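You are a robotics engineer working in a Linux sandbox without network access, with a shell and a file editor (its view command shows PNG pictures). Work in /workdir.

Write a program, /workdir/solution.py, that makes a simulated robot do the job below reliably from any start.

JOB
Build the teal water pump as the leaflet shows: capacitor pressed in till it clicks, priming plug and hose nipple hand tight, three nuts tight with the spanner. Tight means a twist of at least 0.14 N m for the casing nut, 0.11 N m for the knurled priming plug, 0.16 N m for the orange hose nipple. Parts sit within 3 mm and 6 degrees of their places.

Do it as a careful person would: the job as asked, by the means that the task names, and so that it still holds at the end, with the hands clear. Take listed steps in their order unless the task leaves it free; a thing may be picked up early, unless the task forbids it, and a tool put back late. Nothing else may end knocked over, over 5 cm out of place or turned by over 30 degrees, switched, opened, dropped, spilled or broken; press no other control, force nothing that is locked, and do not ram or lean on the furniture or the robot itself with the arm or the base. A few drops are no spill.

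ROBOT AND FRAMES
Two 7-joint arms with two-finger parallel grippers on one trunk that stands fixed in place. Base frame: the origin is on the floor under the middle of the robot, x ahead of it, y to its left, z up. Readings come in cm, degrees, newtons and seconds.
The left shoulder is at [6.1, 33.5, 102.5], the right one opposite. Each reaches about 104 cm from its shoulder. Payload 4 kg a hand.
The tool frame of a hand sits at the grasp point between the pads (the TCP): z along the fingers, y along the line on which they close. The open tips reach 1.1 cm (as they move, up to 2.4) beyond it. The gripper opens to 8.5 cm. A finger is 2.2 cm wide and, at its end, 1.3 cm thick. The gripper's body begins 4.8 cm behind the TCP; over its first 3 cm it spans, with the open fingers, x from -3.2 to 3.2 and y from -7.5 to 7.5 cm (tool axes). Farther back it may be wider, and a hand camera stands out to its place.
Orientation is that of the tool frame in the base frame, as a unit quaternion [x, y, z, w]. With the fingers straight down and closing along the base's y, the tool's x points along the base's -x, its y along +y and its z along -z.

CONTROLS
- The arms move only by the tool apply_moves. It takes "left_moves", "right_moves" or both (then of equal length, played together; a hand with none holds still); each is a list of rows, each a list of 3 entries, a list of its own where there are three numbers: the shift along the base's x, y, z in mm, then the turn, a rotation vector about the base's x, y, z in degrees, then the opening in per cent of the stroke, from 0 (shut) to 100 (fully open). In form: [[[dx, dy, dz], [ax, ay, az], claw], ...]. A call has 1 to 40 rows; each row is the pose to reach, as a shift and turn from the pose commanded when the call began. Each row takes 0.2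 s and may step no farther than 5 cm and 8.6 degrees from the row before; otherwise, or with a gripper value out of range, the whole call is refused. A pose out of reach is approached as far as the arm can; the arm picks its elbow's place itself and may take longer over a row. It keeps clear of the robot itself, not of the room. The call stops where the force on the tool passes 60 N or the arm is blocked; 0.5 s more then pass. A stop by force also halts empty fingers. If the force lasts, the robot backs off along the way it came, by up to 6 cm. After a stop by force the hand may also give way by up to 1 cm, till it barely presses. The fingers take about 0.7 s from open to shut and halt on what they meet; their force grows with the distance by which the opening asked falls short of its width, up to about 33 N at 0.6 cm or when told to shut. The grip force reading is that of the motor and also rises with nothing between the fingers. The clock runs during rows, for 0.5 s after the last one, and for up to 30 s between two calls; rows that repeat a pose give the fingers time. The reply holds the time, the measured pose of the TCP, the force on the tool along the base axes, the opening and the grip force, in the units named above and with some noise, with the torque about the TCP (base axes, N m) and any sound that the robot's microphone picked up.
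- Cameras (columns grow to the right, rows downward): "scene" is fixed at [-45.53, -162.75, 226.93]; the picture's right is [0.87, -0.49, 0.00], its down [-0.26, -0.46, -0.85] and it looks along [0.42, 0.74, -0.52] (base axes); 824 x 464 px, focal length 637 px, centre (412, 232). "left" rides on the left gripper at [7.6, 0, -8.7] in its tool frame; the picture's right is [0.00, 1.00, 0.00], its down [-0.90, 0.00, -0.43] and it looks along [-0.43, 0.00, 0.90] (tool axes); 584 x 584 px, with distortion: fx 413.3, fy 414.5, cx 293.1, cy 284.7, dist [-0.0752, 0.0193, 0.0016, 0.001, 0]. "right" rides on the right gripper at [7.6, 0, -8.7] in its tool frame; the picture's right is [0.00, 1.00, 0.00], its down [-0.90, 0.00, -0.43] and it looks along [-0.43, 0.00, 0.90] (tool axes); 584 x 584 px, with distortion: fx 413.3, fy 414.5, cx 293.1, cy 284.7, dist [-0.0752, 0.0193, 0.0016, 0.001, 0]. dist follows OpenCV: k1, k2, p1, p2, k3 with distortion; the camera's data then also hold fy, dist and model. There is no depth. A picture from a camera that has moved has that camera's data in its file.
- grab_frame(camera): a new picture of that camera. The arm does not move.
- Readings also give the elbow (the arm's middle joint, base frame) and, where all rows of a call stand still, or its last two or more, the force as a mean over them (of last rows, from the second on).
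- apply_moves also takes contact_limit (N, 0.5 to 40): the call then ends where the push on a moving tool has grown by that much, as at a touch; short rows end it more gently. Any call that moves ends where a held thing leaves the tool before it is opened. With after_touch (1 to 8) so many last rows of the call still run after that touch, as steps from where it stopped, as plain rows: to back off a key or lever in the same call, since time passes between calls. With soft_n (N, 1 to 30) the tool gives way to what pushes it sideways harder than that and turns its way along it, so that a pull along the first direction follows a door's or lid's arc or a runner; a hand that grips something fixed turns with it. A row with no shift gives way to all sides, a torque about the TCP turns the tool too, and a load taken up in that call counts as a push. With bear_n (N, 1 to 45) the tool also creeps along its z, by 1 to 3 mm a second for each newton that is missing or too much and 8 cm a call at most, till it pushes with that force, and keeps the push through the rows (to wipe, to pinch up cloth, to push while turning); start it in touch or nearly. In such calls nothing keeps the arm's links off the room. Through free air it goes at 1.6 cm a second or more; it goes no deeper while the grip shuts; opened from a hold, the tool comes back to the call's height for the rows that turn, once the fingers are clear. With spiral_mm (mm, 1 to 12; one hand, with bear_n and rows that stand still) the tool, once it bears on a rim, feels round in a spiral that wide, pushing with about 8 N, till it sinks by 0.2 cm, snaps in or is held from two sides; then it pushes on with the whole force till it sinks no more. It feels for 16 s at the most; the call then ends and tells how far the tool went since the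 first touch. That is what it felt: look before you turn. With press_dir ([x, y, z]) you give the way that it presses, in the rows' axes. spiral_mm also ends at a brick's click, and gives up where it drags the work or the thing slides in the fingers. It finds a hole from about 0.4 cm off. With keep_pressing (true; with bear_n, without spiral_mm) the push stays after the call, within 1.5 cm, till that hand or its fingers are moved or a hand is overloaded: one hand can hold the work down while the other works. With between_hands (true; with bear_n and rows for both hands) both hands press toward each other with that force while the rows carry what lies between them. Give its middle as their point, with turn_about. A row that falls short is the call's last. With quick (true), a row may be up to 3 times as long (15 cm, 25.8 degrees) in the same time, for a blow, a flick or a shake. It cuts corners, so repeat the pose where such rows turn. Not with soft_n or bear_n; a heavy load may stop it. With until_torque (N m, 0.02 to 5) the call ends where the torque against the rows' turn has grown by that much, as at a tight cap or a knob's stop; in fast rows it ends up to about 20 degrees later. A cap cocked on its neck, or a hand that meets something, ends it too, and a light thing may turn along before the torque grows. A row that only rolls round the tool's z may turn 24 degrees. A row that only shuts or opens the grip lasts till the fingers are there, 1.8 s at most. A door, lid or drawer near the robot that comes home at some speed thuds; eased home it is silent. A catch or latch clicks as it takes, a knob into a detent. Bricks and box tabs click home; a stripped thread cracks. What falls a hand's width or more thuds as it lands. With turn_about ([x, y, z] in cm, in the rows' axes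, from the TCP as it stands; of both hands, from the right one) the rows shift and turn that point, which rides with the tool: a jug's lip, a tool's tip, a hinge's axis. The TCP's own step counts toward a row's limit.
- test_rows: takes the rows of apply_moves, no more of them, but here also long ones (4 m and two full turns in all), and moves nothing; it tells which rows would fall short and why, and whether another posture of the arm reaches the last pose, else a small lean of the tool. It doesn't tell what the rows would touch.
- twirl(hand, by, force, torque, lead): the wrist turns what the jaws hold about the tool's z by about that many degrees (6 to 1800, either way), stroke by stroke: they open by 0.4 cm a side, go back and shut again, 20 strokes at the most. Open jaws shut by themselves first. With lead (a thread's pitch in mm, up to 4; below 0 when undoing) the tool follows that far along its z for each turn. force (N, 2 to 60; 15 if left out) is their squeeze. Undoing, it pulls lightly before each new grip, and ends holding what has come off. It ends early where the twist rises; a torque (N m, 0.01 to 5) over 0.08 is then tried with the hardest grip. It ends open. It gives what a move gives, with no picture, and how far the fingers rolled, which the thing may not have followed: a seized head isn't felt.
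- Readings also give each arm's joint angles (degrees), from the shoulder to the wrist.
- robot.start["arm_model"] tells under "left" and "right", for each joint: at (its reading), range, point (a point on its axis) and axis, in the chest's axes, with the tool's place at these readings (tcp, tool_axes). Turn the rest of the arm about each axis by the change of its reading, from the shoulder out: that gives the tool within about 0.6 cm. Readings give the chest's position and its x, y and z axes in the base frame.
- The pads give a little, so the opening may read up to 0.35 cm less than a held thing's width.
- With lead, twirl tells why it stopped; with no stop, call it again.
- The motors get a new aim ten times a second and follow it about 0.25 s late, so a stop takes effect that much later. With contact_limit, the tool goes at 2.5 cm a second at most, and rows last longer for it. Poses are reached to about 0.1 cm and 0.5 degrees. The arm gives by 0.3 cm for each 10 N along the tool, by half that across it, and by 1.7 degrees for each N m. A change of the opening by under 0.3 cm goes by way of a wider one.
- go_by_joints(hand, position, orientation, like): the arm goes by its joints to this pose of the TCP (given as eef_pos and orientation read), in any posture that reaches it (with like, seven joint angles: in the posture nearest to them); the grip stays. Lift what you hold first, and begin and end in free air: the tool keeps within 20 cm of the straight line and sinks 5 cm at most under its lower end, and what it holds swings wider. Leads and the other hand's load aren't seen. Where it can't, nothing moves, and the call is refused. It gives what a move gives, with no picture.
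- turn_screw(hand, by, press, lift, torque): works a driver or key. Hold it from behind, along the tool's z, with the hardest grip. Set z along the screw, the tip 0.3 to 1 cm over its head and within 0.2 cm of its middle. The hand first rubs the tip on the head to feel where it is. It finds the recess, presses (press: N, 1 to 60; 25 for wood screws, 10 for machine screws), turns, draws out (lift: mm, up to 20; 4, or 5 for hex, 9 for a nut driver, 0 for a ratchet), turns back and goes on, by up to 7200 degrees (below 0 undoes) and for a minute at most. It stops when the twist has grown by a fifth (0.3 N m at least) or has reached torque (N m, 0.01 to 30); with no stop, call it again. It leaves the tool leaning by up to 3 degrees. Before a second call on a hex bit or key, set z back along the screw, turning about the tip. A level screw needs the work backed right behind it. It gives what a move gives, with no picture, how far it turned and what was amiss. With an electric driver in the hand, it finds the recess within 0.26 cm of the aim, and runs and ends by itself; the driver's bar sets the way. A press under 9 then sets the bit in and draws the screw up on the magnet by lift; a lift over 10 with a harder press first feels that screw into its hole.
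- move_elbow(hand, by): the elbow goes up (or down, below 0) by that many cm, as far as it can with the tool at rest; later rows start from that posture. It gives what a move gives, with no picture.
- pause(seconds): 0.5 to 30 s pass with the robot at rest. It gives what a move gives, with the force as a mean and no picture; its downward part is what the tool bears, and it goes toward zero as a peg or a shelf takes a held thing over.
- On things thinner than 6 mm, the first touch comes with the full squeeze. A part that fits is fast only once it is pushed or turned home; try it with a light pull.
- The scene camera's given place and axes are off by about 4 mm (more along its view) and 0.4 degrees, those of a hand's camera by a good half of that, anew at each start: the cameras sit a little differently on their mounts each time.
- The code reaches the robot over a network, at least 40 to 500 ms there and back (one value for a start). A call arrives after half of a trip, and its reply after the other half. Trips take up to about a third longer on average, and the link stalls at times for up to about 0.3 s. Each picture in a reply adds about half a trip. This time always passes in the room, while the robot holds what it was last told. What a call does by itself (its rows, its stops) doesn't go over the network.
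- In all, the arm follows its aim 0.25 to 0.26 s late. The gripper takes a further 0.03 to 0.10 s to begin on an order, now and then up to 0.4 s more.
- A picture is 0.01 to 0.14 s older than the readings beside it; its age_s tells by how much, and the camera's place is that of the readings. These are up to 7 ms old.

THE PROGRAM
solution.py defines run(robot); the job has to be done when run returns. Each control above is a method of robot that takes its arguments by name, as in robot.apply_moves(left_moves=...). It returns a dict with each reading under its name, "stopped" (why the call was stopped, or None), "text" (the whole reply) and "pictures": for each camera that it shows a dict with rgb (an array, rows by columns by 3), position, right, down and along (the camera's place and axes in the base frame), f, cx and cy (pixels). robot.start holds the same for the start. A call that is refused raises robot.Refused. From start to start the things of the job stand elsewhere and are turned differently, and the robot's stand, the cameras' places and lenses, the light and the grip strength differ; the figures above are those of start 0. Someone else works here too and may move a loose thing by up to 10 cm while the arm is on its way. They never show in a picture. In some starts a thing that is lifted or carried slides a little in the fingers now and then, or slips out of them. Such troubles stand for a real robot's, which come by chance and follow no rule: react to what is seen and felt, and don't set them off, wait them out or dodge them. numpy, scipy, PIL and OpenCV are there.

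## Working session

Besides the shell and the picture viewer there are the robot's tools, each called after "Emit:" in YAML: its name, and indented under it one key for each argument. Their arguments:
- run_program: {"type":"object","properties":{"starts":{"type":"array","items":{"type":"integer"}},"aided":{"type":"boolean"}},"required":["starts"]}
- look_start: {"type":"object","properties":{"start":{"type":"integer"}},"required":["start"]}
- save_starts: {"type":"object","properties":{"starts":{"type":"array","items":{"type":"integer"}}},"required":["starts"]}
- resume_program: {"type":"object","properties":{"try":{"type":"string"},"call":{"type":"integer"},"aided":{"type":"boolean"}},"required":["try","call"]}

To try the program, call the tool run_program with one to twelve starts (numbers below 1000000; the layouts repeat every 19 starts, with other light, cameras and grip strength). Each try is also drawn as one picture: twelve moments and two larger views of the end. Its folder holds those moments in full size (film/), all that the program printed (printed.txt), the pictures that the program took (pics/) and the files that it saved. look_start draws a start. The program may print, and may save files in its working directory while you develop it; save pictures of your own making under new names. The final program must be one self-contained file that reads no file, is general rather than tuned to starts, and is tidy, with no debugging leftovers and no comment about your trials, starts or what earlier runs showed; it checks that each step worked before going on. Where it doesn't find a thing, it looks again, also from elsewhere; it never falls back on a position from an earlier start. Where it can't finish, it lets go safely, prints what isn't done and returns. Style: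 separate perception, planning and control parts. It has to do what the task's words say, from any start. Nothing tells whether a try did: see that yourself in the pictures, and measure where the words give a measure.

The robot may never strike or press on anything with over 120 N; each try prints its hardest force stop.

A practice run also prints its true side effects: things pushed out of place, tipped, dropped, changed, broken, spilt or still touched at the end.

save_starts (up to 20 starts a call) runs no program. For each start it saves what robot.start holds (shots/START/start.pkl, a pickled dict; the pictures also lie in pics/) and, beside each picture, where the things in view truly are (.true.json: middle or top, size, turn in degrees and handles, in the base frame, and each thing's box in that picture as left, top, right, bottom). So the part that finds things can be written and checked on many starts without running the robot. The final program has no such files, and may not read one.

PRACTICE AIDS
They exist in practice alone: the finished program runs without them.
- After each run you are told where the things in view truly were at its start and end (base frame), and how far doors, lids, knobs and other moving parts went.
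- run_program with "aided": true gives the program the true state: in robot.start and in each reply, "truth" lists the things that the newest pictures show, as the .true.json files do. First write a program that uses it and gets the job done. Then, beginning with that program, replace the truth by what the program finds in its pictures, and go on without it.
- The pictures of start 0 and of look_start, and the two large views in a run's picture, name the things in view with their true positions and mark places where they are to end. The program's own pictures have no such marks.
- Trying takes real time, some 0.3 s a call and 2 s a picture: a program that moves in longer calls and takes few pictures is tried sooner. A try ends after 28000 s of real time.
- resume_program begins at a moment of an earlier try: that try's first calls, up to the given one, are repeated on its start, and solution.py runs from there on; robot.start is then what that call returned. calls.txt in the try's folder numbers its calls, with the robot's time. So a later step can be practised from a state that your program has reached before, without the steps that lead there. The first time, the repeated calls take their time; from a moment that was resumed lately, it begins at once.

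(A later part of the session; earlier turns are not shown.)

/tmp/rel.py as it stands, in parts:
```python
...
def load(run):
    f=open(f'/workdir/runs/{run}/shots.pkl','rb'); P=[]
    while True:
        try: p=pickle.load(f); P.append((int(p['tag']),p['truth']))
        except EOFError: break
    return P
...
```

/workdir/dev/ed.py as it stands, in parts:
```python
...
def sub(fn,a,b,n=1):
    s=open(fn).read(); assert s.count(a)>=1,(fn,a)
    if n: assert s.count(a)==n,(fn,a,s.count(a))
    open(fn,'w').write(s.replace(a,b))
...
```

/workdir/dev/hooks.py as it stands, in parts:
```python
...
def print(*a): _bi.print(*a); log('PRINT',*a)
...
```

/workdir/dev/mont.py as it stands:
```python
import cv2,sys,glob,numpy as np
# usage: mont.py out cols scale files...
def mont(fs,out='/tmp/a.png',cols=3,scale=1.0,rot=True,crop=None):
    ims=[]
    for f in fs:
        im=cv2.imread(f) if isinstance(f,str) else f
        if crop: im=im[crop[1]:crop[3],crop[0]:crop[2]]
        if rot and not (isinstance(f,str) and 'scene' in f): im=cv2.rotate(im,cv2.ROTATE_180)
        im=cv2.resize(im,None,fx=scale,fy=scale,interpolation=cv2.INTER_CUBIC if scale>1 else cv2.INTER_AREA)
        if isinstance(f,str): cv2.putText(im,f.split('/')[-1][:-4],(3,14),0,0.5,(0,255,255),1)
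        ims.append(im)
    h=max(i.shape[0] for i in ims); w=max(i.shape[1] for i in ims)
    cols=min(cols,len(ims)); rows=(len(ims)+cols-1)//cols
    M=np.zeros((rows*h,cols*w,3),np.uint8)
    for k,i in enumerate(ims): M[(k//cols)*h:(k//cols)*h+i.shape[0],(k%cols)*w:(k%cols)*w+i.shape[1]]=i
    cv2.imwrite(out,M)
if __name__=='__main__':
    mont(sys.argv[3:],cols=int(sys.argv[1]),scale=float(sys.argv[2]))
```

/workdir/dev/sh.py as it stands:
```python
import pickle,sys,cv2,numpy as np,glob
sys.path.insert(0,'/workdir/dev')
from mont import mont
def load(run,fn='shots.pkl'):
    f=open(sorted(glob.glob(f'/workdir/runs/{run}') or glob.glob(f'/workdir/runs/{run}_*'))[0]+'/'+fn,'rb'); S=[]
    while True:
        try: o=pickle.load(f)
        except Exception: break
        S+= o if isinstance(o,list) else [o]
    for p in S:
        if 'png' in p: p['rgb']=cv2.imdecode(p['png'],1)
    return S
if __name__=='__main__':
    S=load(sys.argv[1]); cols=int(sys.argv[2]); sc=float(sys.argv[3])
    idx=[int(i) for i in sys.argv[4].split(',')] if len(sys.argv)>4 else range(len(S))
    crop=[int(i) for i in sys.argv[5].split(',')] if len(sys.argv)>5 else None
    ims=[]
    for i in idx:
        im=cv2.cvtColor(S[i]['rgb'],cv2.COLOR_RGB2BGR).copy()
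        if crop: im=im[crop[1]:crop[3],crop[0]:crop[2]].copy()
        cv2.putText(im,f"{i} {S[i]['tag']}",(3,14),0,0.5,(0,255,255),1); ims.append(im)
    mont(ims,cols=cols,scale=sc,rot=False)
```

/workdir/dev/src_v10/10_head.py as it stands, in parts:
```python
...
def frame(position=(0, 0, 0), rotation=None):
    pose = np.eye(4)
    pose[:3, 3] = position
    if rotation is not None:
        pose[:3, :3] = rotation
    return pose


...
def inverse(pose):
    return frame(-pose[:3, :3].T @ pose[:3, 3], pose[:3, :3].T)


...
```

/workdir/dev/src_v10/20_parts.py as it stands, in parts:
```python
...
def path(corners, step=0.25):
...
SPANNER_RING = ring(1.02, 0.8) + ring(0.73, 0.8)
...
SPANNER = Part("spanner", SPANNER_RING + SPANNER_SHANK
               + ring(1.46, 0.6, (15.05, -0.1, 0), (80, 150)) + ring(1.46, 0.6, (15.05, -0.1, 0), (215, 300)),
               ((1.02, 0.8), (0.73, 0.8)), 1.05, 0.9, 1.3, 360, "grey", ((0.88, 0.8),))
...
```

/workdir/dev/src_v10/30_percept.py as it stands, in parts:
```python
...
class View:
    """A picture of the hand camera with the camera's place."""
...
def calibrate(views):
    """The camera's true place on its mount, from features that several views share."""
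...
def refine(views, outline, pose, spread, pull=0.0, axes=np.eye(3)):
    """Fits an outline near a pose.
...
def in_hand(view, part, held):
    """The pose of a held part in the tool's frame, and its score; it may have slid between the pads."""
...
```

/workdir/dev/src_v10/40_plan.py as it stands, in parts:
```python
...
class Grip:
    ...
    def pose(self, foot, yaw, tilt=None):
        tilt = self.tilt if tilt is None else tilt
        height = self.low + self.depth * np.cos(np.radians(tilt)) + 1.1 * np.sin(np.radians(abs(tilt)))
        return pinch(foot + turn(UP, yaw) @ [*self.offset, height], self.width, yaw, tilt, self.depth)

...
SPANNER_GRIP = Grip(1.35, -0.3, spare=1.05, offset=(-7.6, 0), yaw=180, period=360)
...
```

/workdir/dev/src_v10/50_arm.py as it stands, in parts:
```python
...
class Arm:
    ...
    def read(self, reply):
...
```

```bash
cd /workdir; cat > /tmp/ring.py <<'E'
import sys,glob,json,re,cv2,numpy as np
sys.path.insert(0,'dev')
run,a,b=sys.argv[1],int(sys.argv[2]),int(sys.argv[3]); step=int(sys.argv[4]) if len(sys.argv)>4 else 1
crop=[int(i) for i in sys.argv[5].split(',')] if len(sys.argv)>5 else None
fs=sorted((int(re.match(r'\d+',f.split('/')[-1])[0]),f) for f in glob.glob(f'runs/{run}/pics/*_left.png'))
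fs=[x for x in fs if a<=x[0]<=b][::step]
ims=[]
for n,f in fs:
    im=cv2.imread(f); j=json.load(open(f[:-3]+'json'))
    if crop: im=im[crop[1]:crop[3],crop[0]:crop[2]]
    im=cv2.resize(im,(230,int(230*im.shape[0]/im.shape[1])),interpolation=cv2.INTER_CUBIC if crop else cv2.INTER_AREA)
    yaw=np.degrees(np.arctan2(j['right'][0],-j['right'][1]))
    cv2.putText(im,f"{n} y{yaw:.1f} z{j['position'][2]:.2f}",(3,14),0,0.5,(0,255,255),1); ims.append(im)
while len(ims)%7: ims.append(ims[0]*0)
cv2.imwrite('/tmp/a.png',np.vstack([np.hstack(ims[i:i+7]) for i in range(0,len(ims),7)])); print(len(fs))
E
python3 - <<'E'
import glob,json,re,numpy as np
fs=sorted((int(re.match(r'\d+',f.split('/')[-1])[0]),f) for f in glob.glob('runs/036_start119/pics/*_left.json'))
for n,f in fs:
    if n>700:
        j=json.load(open(f)); print(n,j['position'],round(np.degrees(np.arctan2(j['right'][0],-j['right'][1])),1),round(j['along'][2],3),round(j['right'][2],3),end=' | ')
E
python3 /tmp/ring.py 036_start119 700 1800 3
```

```text
714 [53.51, 22.68, 90.87] 80.1 -0.903 0.0 | 722 [53.58, 22.84, 89.28] 80.1 -0.903 0.0 | 727 [72.13, 31.03, 100.18] 73.8 -0.902 -0.0 | 731 [72.08, 30.91, 100.03] 45.5 -0.903 0.002 | 735 [72.11, 31.16, 100.13] 46.0 -0.903 0.001 | 739 [72.06, 31.08, 100.13] 46.5 -0.903 0.001 | 751 [72.2, 31.42, 99.9] 47.1 -0.901 0.004 | 755 [72.17, 31.1, 99.93] 47.1 -0.901 0.004 | 784 [72.13, 31.14, 99.71] 38.9 -0.903 0.009 | 788 [72.08, 31.08, 99.69] 42.3 -0.903 0.009 | 792 [72.07, 30.4, 99.73] 101.8 -0.903 0.008 | 796 [72.01, 30.8, 99.66] 103.1 -0.902 0.005 | 800 [71.98, 31.07, 99.68] 103.6 -0.902 0.005 | 849 [73.32, 40.55, 99.73] -44.1 -0.891 0.004 | 853 [73.26, 40.3, 99.65] -62.0 -0.893 0.001 | 857 [73.34, 40.4, 99.68] -63.0 -0.893 0.001 | 883 [73.19, 40.4, 99.61] -82.0 -0.893 0.001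 | 887 [73.53, 40.59, 99.66] -18.3 -0.892 0.002 | 923 [73.44, 40.2, 99.64] -81.2 -0.891 0.001 | 927 [73.71, 40.43, 99.7] -17.8 -0.891 0.001 | 931 [73.68, 40.43, 99.67] -19.2 -0.891 0.0 | 935 [73.8, 40.46, 99.68] -19.2 -0.891 0.001 | 967 [73.47, 39.93, 102.66] -81.9 -0.894 0.005 | 971 [73.7, 40.33, 102.61] -18.1 -0.892 0.004 | 975 [73.77, 40.46, 102.61] -18.7 -0.892 0.003 | 1008 [73.3, 40.04, 102.59] -81.0 -0.891 0.0 | 1012 [73.78, 40.38, 102.5] -18.4 -0.892 0.002 | 1016 [73.63, 40.48, 102.57] -18.4 -0.892 0.002 | 1020 [73.78, 40.42, 102.57] -18.4 -0.892 0.002 | 1053 [73.36, 39.98, 102.57] -83.2 -0.893 0.002 | 1057 [73.63, 40.35, 102.65] -18.8 -0.893 0.004 | 1061 [73.79, 40.49, 102.61] -18.8 -0.893 0.004 | 1093 [73.42, 40.0, 102.64] -81.0 -0.893 0.0 | 1097 [73.65, 40.3, 102.65] -18.8 -0.893 0.003 | 1101 [73.72, 40.45, 102.62] -18.3 -0.893 0.002 | 1134 [73.31, 40.01, 102.64] -83.5 -0.892 -0.001 | 1138 [73.74, 40.4, 102.71] -18.5 -0.89 0.002 | 1142 [73.84, 40.37, 102.65] -18.5 -0.89 0.003 | 1146 [73.75, 40.4, 102.74] -18.5 -0.89 0.003 | 1151 [73.82, 40.56, 102.69] -18.0 -0.89 0.002 | 1155 [73.9, 40.44, 102.6] -18.5 -0.89 0.002 | 1186 [73.3, 39.87, 102.5] -80.9 -0.892 0.001 | 1190 [73.62, 40.48, 102.38] -19.1 -0.89 0.002 | 1194 [73.77, 40.37, 102.51] -18.6 -0.89 0.002 | 1198 [73.86, 40.53, 102.53] -18.1 -0.89 0.003 | 1202 [73.83, 40.5, 102.48] -18.6 -0.89 0.002 | 1235 [73.28, 39.85, 102.71] -81.0 -0.893 -0.002 | 1239 [73.69, 40.33, 102.69] -18.5 -0.892 0.003 | 1243 [73.77, 40.45, 102.74] -18.5 -0.892 0.003 | 1278 [73.79, 40.14, 102.58] -43.6 -0.885 0.003 | 1282 [73.98, 40.31, 102.63] -19.9 -0.886 -0.004 | 1286 [73.96, 40.29, 102.6] -19.4 -0.886 -0.004 | 1319 [73.24, 39.81, 102.64] -84.4 -0.886 0.001 | 1323 [74.02, 40.29, 102.63] -20.1 -0.885 -0.001 | 1327 [73.94, 40.38, 102.61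] -19.6 -0.885 -0.001 | 1359 [73.16, 39.89, 102.63] -85.2 -0.884 0.001 | 1363 [74.01, 40.37, 102.66] -20.2 -0.885 -0.002 | 1367 [73.88, 40.4, 102.59] -19.7 -0.886 -0.002 | 1371 [73.96, 40.31, 102.62] -20.2 -0.886 -0.002 | 1404 [73.16, 39.87, 102.66] -85.1 -0.885 -0.002 | 1408 [73.89, 40.47, 102.6] -20.4 -0.886 -0.0 | 1412 [73.93, 40.3, 102.63] -20.4 -0.886 -0.0 | 1445 [73.18, 39.8, 102.6] -85.2 -0.885 -0.001 | 1449 [74.03, 40.35, 102.55] -20.1 -0.886 0.0 | 1453 [73.94, 40.41, 102.63] -20.1 -0.886 0.0 | 1486 [73.19, 39.88, 102.64] -85.4 -0.886 -0.002 | 1490 [73.98, 40.38, 102.75] -19.6 -0.886 0.0 | 1522 [73.14, 39.83, 102.63] -84.9 -0.886 -0.004 | 1526 [73.95, 40.35, 102.57] -19.9 -0.885 -0.002 | 1558 [73.32, 39.86, 102.62] -84.8 -0.885 0.001 | 1562 [73.95, 40.25, 102.61] -20.1 -0.886 -0.002 | 1566 [73.97, 40.31, 102.59] -19.6 -0.886 -0.002 | 1599 [73.19, 39.9, 102.66] -84.8 -0.887 -0.002 | 1603 [73.94, 40.21, 102.72] -20.4 -0.885 -0.004 | 1607 [74.0, 40.31, 102.67] -19.6 -0.886 -0.003 | 1639 [73.29, 39.81, 102.6] -84.7 -0.885 -0.002 | 1643 [73.92, 40.24, 102.6] -20.4 -0.885 -0.002 | 1647 [74.09, 40.36, 102.63] -19.9 -0.885 -0.002 | 1651 [73.97, 40.33, 102.62] -20.4 -0.885 -0.002 | 1689 [53.81, 23.51, 91.79] 79.1 -0.891 -0.015 | 1700 [53.3, 22.74, 90.94] 80.2 -0.903 0.003 | 1707 [52.7, 22.13, 106.28] 0.2 -1.0 -0.001 | 1712 [44.2, 28.35, 106.38] 0.2 -1.0 -0.0 | 1717 [56.99, 12.63, 106.28] 0.2 -1.0 -0.001 | 1721 [54.33, 41.96, 110.09] 0.2 -1.0 -0.004 | 1724 [70.23, 44.04, 110.12] 0.3 -1.0 -0.0 | 1727 [68.28, 14.13, 110.12] -0.0 -1.0 0.004 | 1731 [52.12, 14.07, 106.11] -0.0 -1.0 0.005 | 1737 [50.43, 23.11, 89.65] 78.4 -0.904 -0.001 | 1746 [50.4, 23.17, 89.7] 78.4 -0.904 -0.001 | 1756 [50.35, 23.09, 89.65] 78.4 -0.904 -0.001 | 31
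```

View /tmp/a.png

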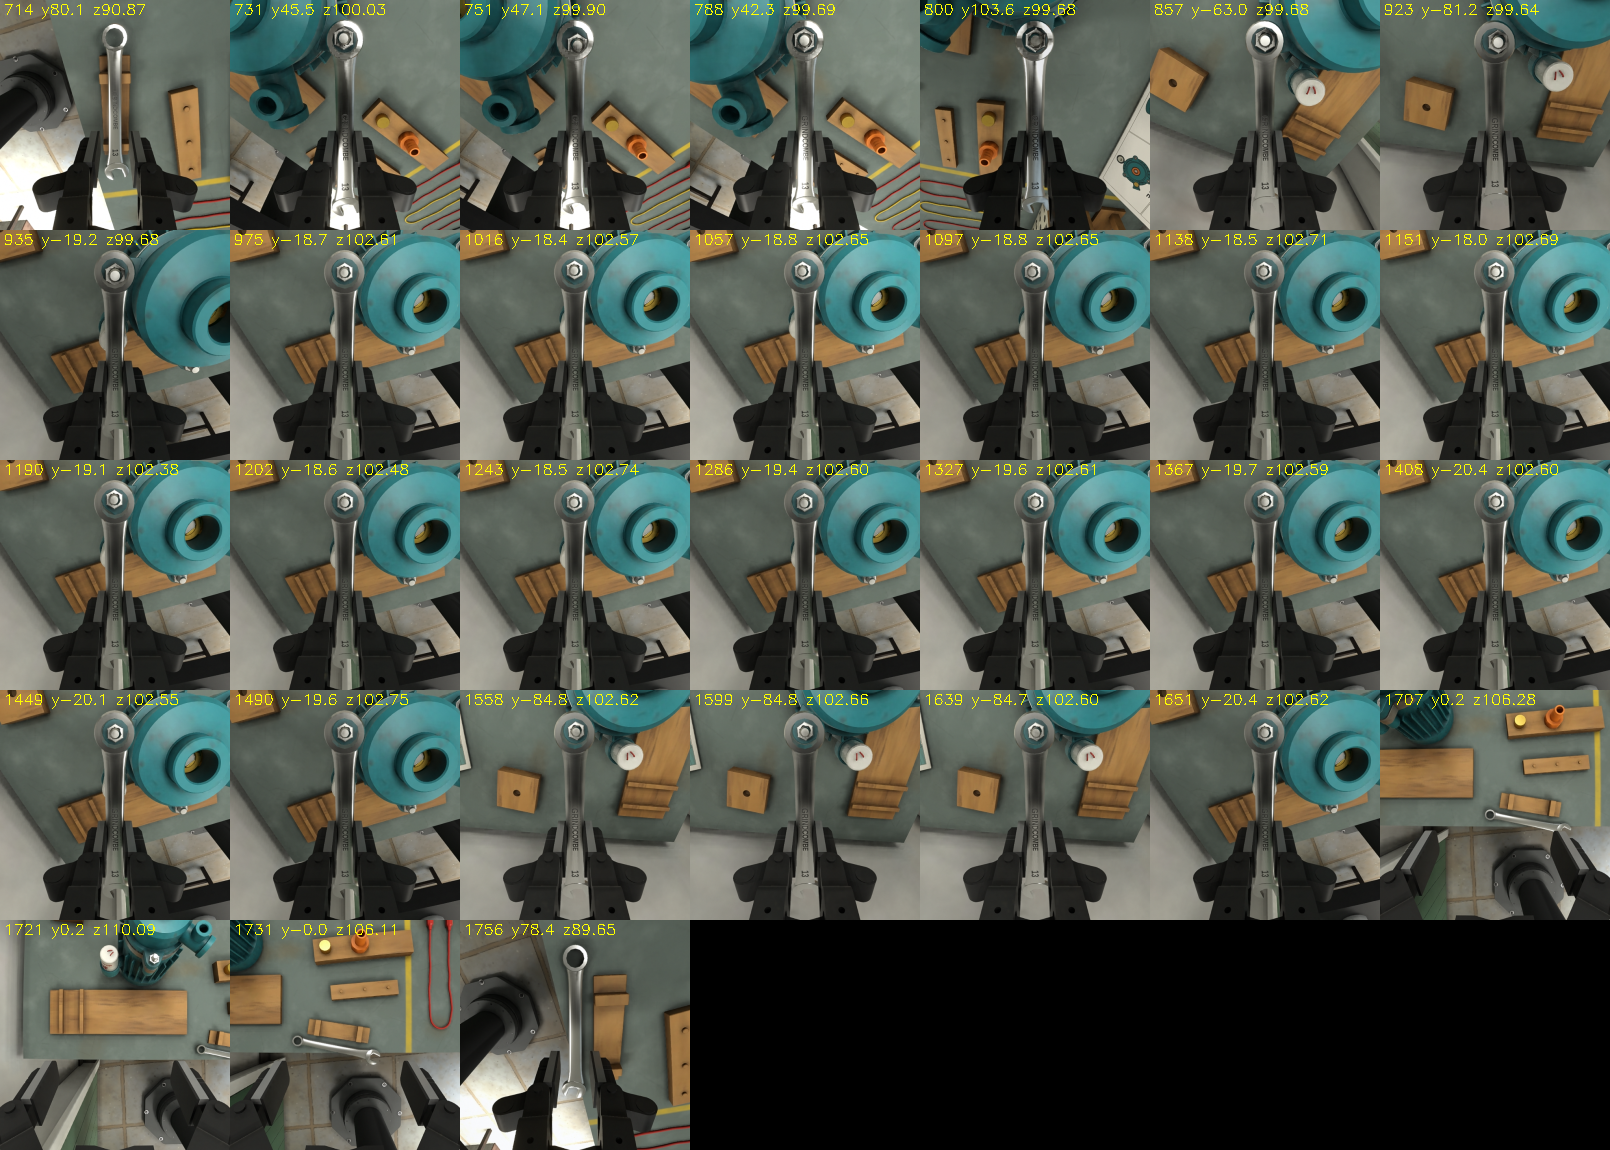

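```bash
cd /workdir; sed -n 19,45p dev/src/30_percept.py; sed -n 164,199p dev/src/30_percept.py; sed -n 297,317p dev/src/30_percept.py; cat dev/pt.py | head -40; grep -n "def look" -A14 dev/src/50_arm.py; sed -n 206,211p dev/src/20_parts.py; grep -h "PRINT rss" runs/02[0-9]*/log.txt runs/03[0-4]*/log.txt -H | awk '{print $1,$5,$7,$9}' | sed 's/runs.//;s/.log.txt:PRINT//' | awk '$4>1500' | tr '\n' ';'
```

```text
class View:
    """A picture of the hand camera with the camera's place."""

    def __init__(self, picture, tool, width, mount):
        self.rgb = self.layers = picture["rgb"]
        self.matrix = np.array([[picture["f"], 0, picture["cx"]],
                                [0, picture.get("fy", picture["f"]), picture["cy"]], [0, 0, 1.0]])
        self.dist = np.array(picture.get("dist", np.zeros(5)), float)
        axes = np.array([picture["right"], picture["down"], picture["along"]]).T
        self.given = frame(picture["position"], Rotation.from_matrix(axes).as_matrix())
        self.tool, self.width = tool, width
        self.correct(mount)
        self.fields = {}
        self.white = self.cast()

    def correct(self, mount):
        self.pose = self.given @ mount
        self.eye = self.pose[:3, 3]
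        self.clear = self.clear_of_fingers()

    def clear_of_fingers(self):
        mask = np.ones(self.rgb.shape[:2], np.float32)
        for box in finger_boxes(self.width):
            self.paint(mask, place(self.tool, box_points(box)), 0)
        mask[-42:] = 0
        return mask



def refine(views, outline, pose, spread, pull=0.0, axes=np.eye(3)):
    """Fits an outline near a pose.

    spread: how far it may be off along and about the axes, six numbers.
    pull: how strongly the fit is drawn back to the given pose.
    """
    rng = np.random.default_rng(0)
    spread = np.array(spread, float)
    centre = place(pose, outline.seen_from(UP + 99)[0].mean(0))
    free = spread > 0
    mean, scatter = np.zeros(free.sum()), np.eye(free.sum()) * 0.5
    count = 40 * free.sum()

    def poses_of(steps):
        full = np.zeros((len(steps), 6))
        full[:, free] = steps * spread[free]
        rotations = Rotation.from_rotvec(full[:, 3:] @ axes.T, degrees=True).as_matrix()
        poses = np.tile(np.eye(4), (len(steps), 1, 1))
        poses[:, :3, :3] = rotations @ pose[:3, :3]
        poses[:, :3, 3] = centre + rotations @ (pose[:3, 3] - centre) + full[:, :3] @ axes.T
        return poses

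    for blur in (0.3, 0.2, 0.12, 0.06, 0.04, 0.0, 0.0, 0.0, 0.0, 0.0):
        steps = mean + rng.standard_normal((count, len(mean))) @ scatter.T
        steps[0] = mean
        scores = agreement(views, outline, poses_of(steps), blur * min(0.6, spread[:3].max()))
        scores -= pull * (steps ** 2).sum(1)
        elite = steps[np.argsort(-scores)[:count // 8]]
        mean = elite.mean(0)
        scatter = np.linalg.cholesky(0.85 * np.atleast_2d(np.cov(elite.T)) + 0.15 * scatter @ scatter.T)
    best = poses_of(mean[None])[0]
    return best, float(agreement(views, outline, best)[0])


def in_hand(view, part, held):
    """The pose of a held part in the tool's frame, and its score; it may have slid between the pads."""
    expected, axes = view.tool @ held, view.tool[:3, :3]
    if part is ROTOR:
        view = view.masked(place(expected, ring(0.9, part.height).points), clear=True)
    spread = (0.15, 0.15, 0.12, 1, 1.5, 4.0 if part.period else 0.0)
    outline = part.outline + part.skirt
    pose, score = refine([view], outline, expected, spread, 0.01, axes)
    pads = place(view.tool, [0, 0, tip_reach(view.width) - 0.8])
    slides = np.array(list(itertools.product(np.arange(-0.3, 0.31, 0.1), np.arange(-0.6, 3.01, 0.1))))
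    pitches = np.arange(-16, 17, 2.0)
    options = np.repeat([[turned(expected, pitch, pads, axes[:, 1]) for pitch in pitches]], len(slides), 0)
    options[..., :3, 3] += (slides @ np.array([axes[:, 0], -UP]))[:, None]
    options, doubts = options.reshape(-1, 4, 4), np.tile(0.006 * np.abs(pitches), len(slides))
    for index in np.argsort(doubts - agreement([view], outline, options, 0.05))[:3]:
        slid, better = refine([view], outline, options[index], spread, 0.01, axes)
        if better - doubts[index] > score + 0.1:
            pose, score = slid, better - doubts[index] - 0.1
    return inverse(view.tool) @ pose, score


# load the program's modules for offline use
import glob,sys,pickle,time
sys.path.insert(0,'/workdir/dev')
from mont import mont
from sh import load
exec(''.join(open(f).read() for f in sorted(glob.glob('/workdir/dev/src/*.py'))))
def mkview(p,mount=None):
    mount=p.get('mount',np.eye(4)) if mount is None else mount
    v=View(p,frame(p['tcp'],Rotation.from_quat(p['quat']).as_matrix()),p['width'],mount); v.tag=p.get('tag'); v.truth=p.get('truth'); return v
def overlay(v,items,scale=2,crop=None,mask=False):
    im=cv2.cvtColor(v.rgb,cv2.COLOR_RGB2BGR).copy()
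    if mask: im[cv2.morphologyEx(v.clear,cv2.MORPH_GRADIENT,np.ones((2,2)))>0]=(255,0,255)
    im=cv2.resize(im,None,fx=scale,fy=scale,interpolation=cv2.INTER_CUBIC); allp=[]
    for o,pose in items:
        P,_=o.seen_from(place(inverse(pose),v.eye)); uv=(v.project(place(pose,P))+.5)*scale-.5; allp.append(uv)
        for u in uv: cv2.circle(im,tuple(np.round(u*4).astype(int)),4,(0,255,0),-1,cv2.LINE_AA,2)
    if crop:
        c=(np.vstack(allp).min(0)+np.vstack(allp).max(0))/2; im=cv2.getRectSubPix(im,(crop,crop),(float(int(c[0])),float(int(c[1]))))
    return im
def fmt(p): return f"({p[0,3]:.2f},{p[1,3]:.2f},{p[2,3]:.2f}) yaw {yaw_of(p):.1f} lean {lean_of(p):.1f}"
NAMES={'teal pump housing':HOUSING,'pump rotor':ROTOR,'pump bearing':BEARING,'end shield':SHIELD,'red gasket':GASKET,'shaft seal':SEAL,'brass impeller':IMPELLER,'teal pump casing':CASING,'pump capacitor':CAPACITOR,'casing nut':NUT,'knurled priming plug':PLUG,'orange hose nipple':NIPPLE,'spanner':SPANNER}
OFF={'teal pump housing':(1.5,0),'end shield':(-0.95,0),'teal pump casing':(-0.8,0.95)}
def true_poses(v):
    out=[]
    for t in v.truth or []:
        p=NAMES.get(t['name'])
        if p is None or t.get('tilt',0)>4: continue
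        yaw=t.get('yaw',-90)+90; c=np.array(t['centre'],float); o=OFF.get(t['name'],(0,0))
        if p is SPANNER: yaw-=90; o=(-7.65,0)
        out.append((p,upright(c+turn(UP,yaw)@[*o,0]-UP*(t['centre'][2]-t['foot_top_z'][0]),yaw)))
    return out
179:    def look(self):
180-        self.wait()
181-        picture = self.robot.grab_frame(camera="left")["pictures"]["left"]
182-        return View(picture, self.pose, self.width, self.mount)
183-
184-
              ((0.575, 4.71), (0.82, 4.71), (1.6, 2.28)), 1.65, 4.7, 0.9, 0, "red", ((1.3, 2.3),),
              solid=lathed((0.98, 0.04, 0.9), (1.63, 0.9, 2.3), (0.87, 2.3, 4.7), bore=0.575))
SPANNER = Part("spanner", SPANNER_RING + SPANNER_SHANK
               + ring(1.46, 0.6, (15.05, -0.1, 0), (80, 150)) + ring(1.46, 0.6, (15.05, -0.1, 0), (215, 300)),
               ((1.02, 0.8), (0.73, 0.8)), 1.05, 0.9, 1.3, 360, "grey", ((0.88, 0.8),))

025_start1 3752 1081 2264.2;027_start0 3323 1177 2294.4;027_start11 2815 1007 2133.9;027_start14 3519 1192 2461.8;027_start7 2815 931 2247.2;027_start8 2760 984 2280.8;029_start1 4245 1144 2803.7;029_start10 2017 1007 2217.9;029_start13 3508 1143 2745.2;029_start15 2712 1470 2976.2;029_start2 2069 1015 2353.8;029_start3 4258 1457 2644.1;029_start4 3524 1136 2104.9;029_start6 3882 1154 2213.4;029_start7 2861 1001 2162.3;029_start9 1443 625 1557.5;030_start19 6874 1407 3168.0;030_start2 3164 870 2095.7;030_start23 3367 903 2345.9;030_start25 6065 1194 2541.0;030_start26 5217 938 2068.8;030_start27 6205 1214 2748.4;030_start30 4337 791 1833.2;030_start33 5416 935 2197.6;030_start35 6425 1298 2537.9;030_start5 4688 1059 3215.6;030_start9 3056 873 2173.2;031_start2 2669 630 1712.4;031_start5 2286 719 1798.7;031_start6 3227 1206 2417.4;031_start9 2641 770 2044.5;032_start3 2697 859 1916.8;032_start5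 3879 1354 3136.6;032_start7 2791 873 2056.6;032_start9 2676 835 2075.5;033_start38 5227 1022 2329.8;033_start39 4824 860 2128.2;033_start40 5390 1013 2224.7;033_start41 6303 1439 3043.1;033_start42 4722 885 2040.9;033_start43 5098 833 2254.7;033_start44 6045 1107 2586.1;033_start45 6301 1859 4610.2;033_start47 5172 978 2183.9;034_start100 5684 1471 2875.4;034_start101 5935 1724 3580.3;034_start102 5035 1082 2392.8;034_start103 4704 877 2246.4;034_start104 5298 1192 2445.2;034_start105 7029 1880 4205.8;034_start106 5303 1274 3070.2;034_start107 4800 971 2333.9;034_start108 4061 813 1888.7;034_start109 3954 798 1913.7;034_start110 2866 701 1845.4;034_start111 5617 1241 2635.8;
```

```bash
cd /workdir; python3 - <<'E'
import glob,json,re,numpy as np
for s in range(112,124):
    fs=sorted((int(re.match(r'\d+',f.split('/')[-1])[0]),f) for f in glob.glob(f'runs/036_start{s}/pics/*_left.json'))
    out=[];last=None
    for n,f in fs:
        j=json.load(open(f)); p=j['position']
        if n>640 and abs(j['along'][2]+0.89)<0.035 and p[2]>96 and 60<p[0]<80 and 26<p[1]<44:
            k=(round(p[0]/3),round(p[1]/4))
            if last is None or abs(p[2]-last[0])>0.35 or np.hypot(p[0]-last[1],p[1]-last[2])>3: out.append(f"{n}:({p[0]:.0f},{p[1]:.0f}){p[2]:.1f}"); last=(p[2],p[0],p[1])
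    print(s,' '.join(out))
E
```

```text
112 741:(72,31)100.0 842:(73,40)99.8 884:(73,40)99.1 918:(73,40)102.2 1138:(73,40)100.2 1177:(65,36)100.4 1251:(65,36)100.0 1293:(73,32)100.1 1320:(74,40)100.2 1383:(74,31)106.3 1425:(77,36)107.7
113 652:(72,30)100.1 730:(72,31)99.4 765:(74,40)99.2 808:(65,36)99.1 839:(65,36)100.2 897:(73,30)100.3 927:(73,40)99.9 996:(73,40)102.5 1567:(73,40)100.1 1599:(65,36)100.1 1628:(72,31)100.0 1700:(74,31)106.3 1744:(78,36)108.1
114 643:(73,31)100.0 1208:(74,41)99.9 1397:(74,40)102.9 1680:(74,41)100.1 1746:(65,36)99.9 1799:(73,31)99.9 1831:(74,40)99.7 1882:(75,31)106.4 1927:(78,36)107.7
115 741:(73,31)100.1 827:(73,40)99.8 920:(65,36)100.0 990:(73,31)100.0 1016:(74,40)99.9 1069:(74,31)106.7 1113:(78,36)107.7
116 697:(72,31)100.0 716:(73,41)100.0 739:(65,36)99.9 760:(73,31)100.0 788:(73,40)99.9 844:(74,31)106.3 885:(77,36)107.8
117 707:(73,31)100.0 771:(74,41)100.0 838:(65,36)100.0 910:(73,31)100.1 936:(73,41)100.0 988:(75,31)106.6 1030:(78,36)107.7
118 802:(73,31)100.0 878:(73,40)100.1 981:(65,36)100.2 1039:(65,36)99.5 1071:(65,37)100.0 1207:(73,32)99.2 1239:(73,31)100.0 1277:(73,41)99.8 1343:(74,31)106.3 1389:(78,36)107.6
119 727:(72,31)100.2 784:(72,31)99.7 849:(73,41)99.7 967:(73,40)102.7
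120 661:(73,31)99.8 727:(74,41)99.9 768:(65,36)99.9 799:(73,31)99.6 830:(74,40)99.7 935:(74,34)106.3 980:(78,36)107.5
121 704:(73,30)100.0 778:(74,39)100.0 851:(65,35)100.1 918:(73,30)100.2 941:(74,40)100.1 990:(75,30)106.8 1032:(78,35)107.6
122 714:(72,30)100.0 782:(74,40)100.1 856:(65,36)100.1 916:(73,31)100.1 941:(74,40)100.0 996:(74,31)106.4 1040:(78,36)107.7
123 722:(73,30)100.1 803:(73,40)100.0 879:(64,35)100.1 959:(73,30)100.2 992:(73,40)100.0 1050:(75,31)106.6 1096:(78,35)107.7
```

```bash
cd /workdir; cat > /tmp/rp.py <<'E'
import os; os.environ['OMP_NUM_THREADS']='1'; os.environ['OPENBLAS_NUM_THREADS']='1'
import json,re
exec(open('dev/pt.py').read())
cv2.setNumThreads(1)
CAM=frame([7.6,0,-8.7],Rotation.from_matrix(np.array([[0,1,0],[-.9,0,-.43],[-.43,0,.9]]).T).as_matrix())
def views(s):
    fs=sorted((int(re.match(r'\d+',f.split('/')[-1])[0]),f) for f in glob.glob(f'runs/036_start{s}/pics/*_left.json'))
    out={}
    for n,f in fs:
        j=json.load(open(f)); out[n]=(j,f[:-4]+'png')
    return out
def mk(item,mount,width,cam=CAM):
    j,f=item; j=dict(j,rgb=cv2.cvtColor(cv2.imread(f),cv2.COLOR_BGR2RGB))
    g=frame(j['position'],Rotation.from_matrix(np.array([j['right'],j['down'],j['along']]).T).as_matrix())
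    return View(j,g@inverse(cam),width,mount)
def setup(s):
    V=views(s); ks=sorted(V); j=V[0][0]
    g=frame(j['position'],Rotation.from_matrix(np.array([j['right'],j['down'],j['along']]).T).as_matrix())
    mount=calibrate([mk(V[k],np.eye(4),8.5) for k in ks[1:9]])
    return V,ks,mount
def ringpic(j):
    p=j['position']; return abs(j['along'][2]+0.89)<0.035 and 96<p[2]<104 and 60<p[0]<80 and 26<p[1]<44
def grabpic(j):
    p=j['position']; return abs(j['along'][2]+0.9)<0.03 and 88.6<p[2]<89.9 and p[0]<59 and p[1]<30 and j['right'][0]>0.8
HELD0=inverse(SPANNER_GRIP.pose(np.zeros(3),180.0))
def hs(h): return f"[{h[0,3]:.2f} {h[1,3]:.2f} {h[2,3]:.2f} p{h[2,0]:.3f}]"
E
cat > /tmp/r1.py <<'E'
exec(open('/tmp/rp.py').read())
s=int(sys.argv[1]); V,ks,mount=setup(s); held=None
for k in ks:
    j=V[k][0]
    if k>600 and grabpic(j): held=HELD0; print('grab',end=' ')
    elif held is None or not ringpic(j): continue
    if k>int(sys.argv[2]): break
    v=mk(V[k],mount,1.3); h,sc=in_hand(v,SPANNER,held)
    print(s,k,hs(held),'->',hs(h),f'{sc:.2f}','JUMP' if abs(h[2,3]-held[2,3])>0.8 else '',flush=True)
    if sc>0.2 and abs(h[2,3]-held[2,3])<0.8: held=h
    held=inverse(v.tool)@refine([v],SPANNER_RING,v.tool@held,(0.15,0.15,0.1,0,0,0),0.01)[0]
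E
nproc; (for a in "119 980" "113 1010" "112 930" "114 1400"; do timeout 100 python3 /tmp/r1.py $a > /tmp/r1_${a% *}.txt 2>&1 & done; wait); cat /tmp/r1_119.txt; grep -h -B2 JUMP /tmp/r1_11[234].txt | head -40
```

```text
2
grab 119 722 [7.60 0.00 2.15 p0.000] -> [7.56 -0.02 2.15 p0.000] 0.51 
119 727 [7.56 -0.02 2.16 p0.000] -> [7.56 0.00 2.14 p0.003] 0.52 
119 731 [7.56 -0.00 2.14 p0.003] -> [7.56 -0.00 2.14 p-0.001] 0.55 
119 735 [7.56 -0.00 2.13 p-0.001] -> [7.56 -0.01 2.12 p-0.002] 0.58 
119 739 [7.56 -0.00 2.12 p-0.002] -> [7.55 -0.01 2.13 p-0.005] 0.58 
119 751 [7.55 -0.01 2.13 p-0.005] -> [7.55 -0.00 1.96 p0.006] 0.58 
119 755 [7.55 -0.00 1.90 p0.006] -> [7.55 -0.01 1.90 p0.011] 0.59 
119 784 [7.55 -0.01 1.89 p0.011] -> [7.55 -0.02 1.81 p0.026] 0.51 
119 788 [7.55 -0.02 1.80 p0.026] -> [7.55 -0.02 1.80 p0.026] 0.53 
119 792 [7.55 -0.02 1.79 p0.026] -> [7.55 -0.02 1.79 p0.024] 0.54 
119 796 [7.54 -0.02 1.77 p0.024] -> [7.55 -0.01 1.78 p0.033] 0.53 
119 800 [7.55 -0.02 1.77 p0.033] -> [7.55 -0.01 1.78 p0.036] 0.54 
119 849 [7.55 -0.02 1.77 p0.036] -> [7.53 -0.02 1.77 p0.035] 0.58 
119 853 [7.53 -0.02 1.76 p0.035] -> [7.53 -0.02 1.77 p0.037] 0.58 
119 857 [7.53 -0.02 1.77 p0.037] -> [7.53 -0.02 1.76 p0.037] 0.58 
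119 883 [7.53 -0.02 1.76 p0.037] -> [7.53 -0.02 1.74 p0.038] 0.52 
119 887 [7.53 -0.02 1.74 p0.038] -> [7.53 -0.02 1.73 p0.045] 0.56 
119 923 [7.53 -0.02 1.73 p0.045] -> [7.32 -0.03 4.72 p0.057] 0.36 JUMP
119 927 [7.48 0.03 1.67 p0.045] -> [7.49 0.01 1.45 p0.076] 0.40 
119 931 [7.49 -0.00 1.33 p0.076] -> [7.50 -0.00 1.25 p0.090] 0.50 
119 935 [7.50 -0.01 1.23 p0.090] -> [7.51 -0.01 1.23 p0.096] 0.50 
119 967 [7.50 -0.01 1.22 p0.096] -> [7.51 -0.01 1.23 p0.096] 0.47 
119 971 [7.51 -0.01 1.24 p0.096] -> [7.51 -0.01 1.22 p0.106] 0.53 
119 975 [7.51 -0.01 1.22 p0.106] -> [7.51 -0.01 1.21 p0.107] 0.51 
112 851 [7.39 0.02 1.24 p0.067] -> [7.39 0.01 1.25 p0.067] 0.48 
112 855 [7.39 0.01 1.24 p0.067] -> [7.39 0.01 1.25 p0.064] 0.48 
112 884 [7.39 0.01 1.24 p0.064] -> [7.21 -0.00 4.18 p0.078] 0.31 JUMP
--
113 927 [7.62 0.01 1.90 p0.018] -> [7.61 0.01 1.83 p0.022] 0.59 
113 931 [7.61 0.01 1.82 p0.022] -> [7.61 0.01 1.84 p0.023] 0.57 
113 961 [7.61 0.01 1.84 p0.023] -> [7.67 -0.00 4.55 p0.030] 0.34 JUMP
--
114 1247 [7.66 0.05 2.21 p0.006] -> [7.65 0.03 2.19 p0.009] 0.36 
114 1251 [7.65 0.04 2.19 p0.009] -> [7.66 0.04 2.21 p0.008] 0.37 
114 1255 [7.66 0.04 2.24 p0.008] -> [7.55 0.02 5.22 p0.020] 0.39 JUMP
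114 1269 [7.66 0.04 2.24 p0.008] -> [7.66 0.02 2.19 p0.014] 0.38 
114 1273 [7.66 0.04 2.22 p0.014] -> [7.55 0.02 5.23 p0.021] 0.38 JUMP
114 1277 [7.66 0.04 2.24 p0.014] -> [7.54 0.02 5.25 p0.018] 0.38 JUMP
114 1292 [7.66 0.04 2.24 p0.014] -> [7.55 0.02 5.22 p0.023] 0.35 JUMP
114 1296 [7.66 0.04 2.24 p0.014] -> [7.55 0.02 5.24 p0.022] 0.37 JUMP
114 1300 [7.66 0.04 2.23 p0.014] -> [7.55 0.02 5.22 p0.021] 0.39 JUMP
114 1315 [7.66 0.04 2.24 p0.014] -> [7.55 0.02 5.24 p0.022] 0.36 JUMP
114 1319 [7.66 0.04 2.22 p0.014] -> [7.66 0.03 2.21 p0.012] 0.37 
114 1336 [7.66 0.04 2.24 p0.012] -> [7.66 0.02 2.19 p0.016] 0.38 
114 1340 [7.66 0.03 2.22 p0.016] -> [7.54 0.01 5.18 p0.025] 0.38 JUMP
114 1344 [7.66 0.04 2.23 p0.016] -> [7.53 0.01 5.23 p0.021] 0.39 JUMP
114 1359 [7.66 0.04 2.23 p0.016] -> [7.66 0.03 2.21 p0.017] 0.37 
114 1363 [7.66 0.04 2.24 p0.017] -> [7.53 0.01 5.20 p0.024] 0.38 JUMP
114 1378 [7.66 0.04 2.24 p0.017] -> [7.54 0.02 5.22 p0.027] 0.39 JUMP
114 1382 [7.66 0.04 2.24 p0.017] -> [7.54 0.01 5.14 p0.026] 0.37 JUMP
114 1397 [7.66 0.04 2.24 p0.017] -> [7.54 0.01 5.19 p0.029] 0.37 JUMP
```

```bash
cd /workdir; python3 - <<'E'
exec(open('dev/ed.py').read())
sub(V,"    slides = np.array(list(itertools.product(np.arange(-0.3, 0.31, 0.1), np.arange(-0.6, 3.01, 0.1))))\n",
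"    depth = 0.5 if part is SPANNER else 3.0         # what is pinched by the very tips can't slide far and stay held\n    slides = np.array(list(itertools.product(np.arange(-0.3, 0.31, 0.1), np.arange(-0.6, depth + 0.01, 0.1))))\n")
E
diff -r dev/src dev/src_v10; cat dev/ed.py | head -20
cat > /tmp/r2.py <<'E'
exec(open('/tmp/rp.py').read())
s=int(sys.argv[1]); V=views(s); ks=sorted(V)
for k in ks:
    j=V[k][0]
    if 200<k<520: print(k,np.round(j['position'],1).tolist(),round(np.degrees(np.arctan2(j['right'][0],-j['right'][1]))),round(j['along'][2],2),end=' | ')
E
python3 /tmp/r2.py 118; echo; echo; python3 /tmp/r2.py 115; grep -n "IMPELLER" dev/src/40_plan.py; sed -n 331,345p dev/src/30_percept.py
```

```text
diff -r dev/src/30_percept.py dev/src_v10/30_percept.py
306,307c306
<     depth = 0.5 if part is SPANNER else 3.0         # what is pinched by the very tips can't slide far and stay held
<     slides = np.array(list(itertools.product(np.arange(-0.3, 0.31, 0.1), np.arange(-0.6, depth + 0.01, 0.1))))
---
>     slides = np.array(list(itertools.product(np.arange(-0.3, 0.31, 0.1), np.arange(-0.6, 3.01, 0.1))))
H='dev/src/10_head.py'; M='dev/src/20_parts.py'; V='dev/src/30_percept.py'; P='dev/src/40_plan.py'; A='dev/src/50_arm.py'; J='dev/src/60_job.py'
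def sub(fn,a,b,n=1):
    s=open(fn).read(); assert s.count(a)>=1,(fn,a)
    if n: assert s.count(a)==n,(fn,a,s.count(a))
    open(fn,'w').write(s.replace(a,b))
def block(fn,start,end,new):
    """replace from the line holding start up to (not including) end"""
    s=open(fn).read(); assert s.count(start)==1,(start,s.count(start)); i=s.index(start); j=s.index(end,i+len(start)) if end else len(s)
    open(fn,'w').write(s[:i]+new+s[j:])
203 [81.3, 30.4, 102.2] 0 -0.89 | 219 [73.6, 30.5, 107.4] 0 -1.0 | 225 [78.4, 44.8, 91.2] 0 -0.9 | 234 [78.3, 44.7, 90.2] 0 -0.9 | 239 [68.9, 30.4, 107.4] 0 -0.98 | 242 [81.4, 30.3, 104.2] 0 -0.9 | 255 [73.6, 30.4, 107.4] 0 -1.0 | 261 [54.2, 42.3, 90.9] -90 -0.9 | 268 [54.4, 42.3, 89.7] -90 -0.9 | 272 [69.6, 34.9, 105.1] -90 -0.98 | 275 [69.8, 22.8, 102.0] -90 -0.9 | 286 [73.6, 30.4, 107.4] 0 -1.0 | 291 [66.3, 34.6, 91.0] 0 -0.9 | 301 [66.4, 34.7, 89.6] 0 -0.9 | 305 [72.1, 30.4, 105.9] 0 -0.99 | 308 [80.5, 30.5, 102.8] 0 -0.92 | 323 [73.5, 30.5, 107.4] 0 -1.0 | 326 [73.5, 33.7, 105.0] 0 -1.0 | 329 [73.5, 27.3, 105.0] 0 -1.0 | 337 [58.9, 27.6, 92.0] 0 -1.0 | 344 [66.5, 27.2, 90.7] -4 -0.9 | 354 [66.6, 26.7, 88.8] -7 -0.9 | 358 [70.7, 29.6, 105.1] 14 -0.99 | 361 [80.6, 32.6, 102.1] 16 -0.91 | 379 [73.6, 30.4, 107.4] 0 -1.0 | 385 [64.7, 30.3, 97.8] 5 -1.0 | 394 [73.9, 31.4, 112.4] 0 -1.0 | 399 [66.0, 35.6, 98.0] -15 -1.0 | 408 [70.0, 36.3, 112.4] 0 -1.0 | 413 [66.0, 43.4, 97.8] -46 -1.0 | 421 [69.7, 36.6, 112.4] 0 -1.0 | 427 [82.2, 9.5, 97.2] 30 -1.0 | 434 [82.4, 9.7, 95.0] 30 -1.0 | 438 [65.9, 40.8, 110.7] -47 -1.0 | 441 [72.4, 33.8, 109.2] -47 -1.0 | 455 [70.3, 36.1, 109.9] -32 -1.0 | 460 [69.1, 12.8, 90.6] 0 -0.9 | 468 [69.0, 12.9, 89.6] 1 -0.9 | 472 [62.4, 36.2, 114.9] 0 -1.0 | 476 [76.0, 24.4, 102.7] -64 -0.91 | 514 [69.0, 8.2, 90.6] 0 -0.9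 | 

205 [73.7, 30.0, 107.5] 0 -1.0 | 211 [51.9, 44.4, 90.9] -90 -0.9 | 219 [51.8, 44.4, 89.8] -90 -0.9 | 223 [69.7, 34.5, 105.2] -90 -0.98 | 227 [69.7, 22.4, 102.1] -90 -0.9 | 235 [73.8, 30.0, 107.5] 0 -1.0 | 241 [64.1, 36.8, 91.1] 0 -0.9 | 248 [64.2, 36.8, 89.6] 0 -0.9 | 253 [72.3, 30.0, 106.0] 0 -0.99 | 256 [80.8, 30.2, 103.1] 0 -0.92 | 268 [73.7, 30.1, 107.5] 0 -1.0 | 271 [73.6, 33.2, 105.0] 0 -1.0 | 274 [73.6, 26.9, 105.0] 0 -1.0 | 281 [56.9, 29.7, 92.1] 0 -1.0 | 289 [60.4, 23.1, 90.7] -62 -0.9 | 298 [58.9, 22.4, 88.8] -75 -0.9 | 303 [72.0, 32.5, 105.3] -57 -0.99 | 306 [77.8, 23.9, 102.2] -57 -0.91 | 322 [72.0, 32.6, 105.2] -57 -0.99 | 325 [77.8, 23.8, 102.0] -58 -0.91 | 338 [73.8, 30.1, 107.5] 0 -1.0 | 344 [64.8, 29.8, 98.0] 5 -1.0 | 353 [74.1, 31.0, 112.5] 0 -1.0 | 358 [66.4, 35.4, 97.9] -15 -1.0 | 367 [69.9, 36.2, 112.5] 0 -1.0 | 372 [85.1, 16.5, 97.2] 25 -1.0 | 380 [85.1, 16.4, 94.8] 25 -1.0 | 385 [64.8, 39.2, 110.8] -35 -1.0 | 388 [72.8, 33.6, 109.2] -35 -1.0 | 399 [70.1, 35.6, 109.9] -32 -1.0 | 405 [70.0, 14.9, 90.7] -1 -0.9 | 412 [69.9, 14.9, 89.5] -2 -0.9 | 416 [62.1, 35.6, 114.9] 0 -1.0 | 420 [75.8, 23.8, 102.8] -65 -0.91 | 465 [69.7, 10.4, 90.6] -1 -0.9 | 472 [69.7, 10.5, 89.6] -2 -0.9 | 476 [62.2, 35.6, 114.8] 0 -1.0 | 480 [77.6, 46.5, 102.6] 55 -0.9 | 85:IMPELLER_SEAT = Seat(IMPELLER, Grip(5.85, 0.08, spare=1.35, yaw=-6.5, period=60), UP * 14.8, SHAFT_TOP, 360)
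96:STACK_SEATS = (CAPACITOR_SEAT, ROTOR_SEAT, BEARING_SEAT, SHIELD_SEAT, GASKET_SEAT, SEAL_SEAT, IMPELLER_SEAT)
227:            if -35 <= setting <= 78 and not (end and part is IMPELLER):
def with_flat_found(view, pose):
    """The impeller's pose turned so that its model's flat lies where its bore is filled in."""
    patch = np.array([[x, y, 1.45] for x in (-0.2, 0, 0.2) for y in (-0.54, -0.6)])
    options = [turned(pose, a, pose[:3, 3]) for a in range(0, 360, 60)]
    light = [sample(view.rgb, view.project(place(option, patch)))[:, :2].mean() for option in options]
    edge = agreement([view], path([(-0.4, -0.48, 1.42), (0.4, -0.48, 1.42)], 0.08), options, 0.03)
    return options[int(np.argmax(light / np.max(light) + edge))]


def shaft_flat(views, rotor):
    """The direction of the flat on the shaft's end."""
    fits = [refine(views, SHAFT_END, turned(rotor, a, rotor[:3, 3]), (0.15, 0.15, 0, 0, 0, 25))
            for a in range(0, 360, 40)]
    return yaw_of(max(fits, key=lambda fit: fit[1])[0])
```

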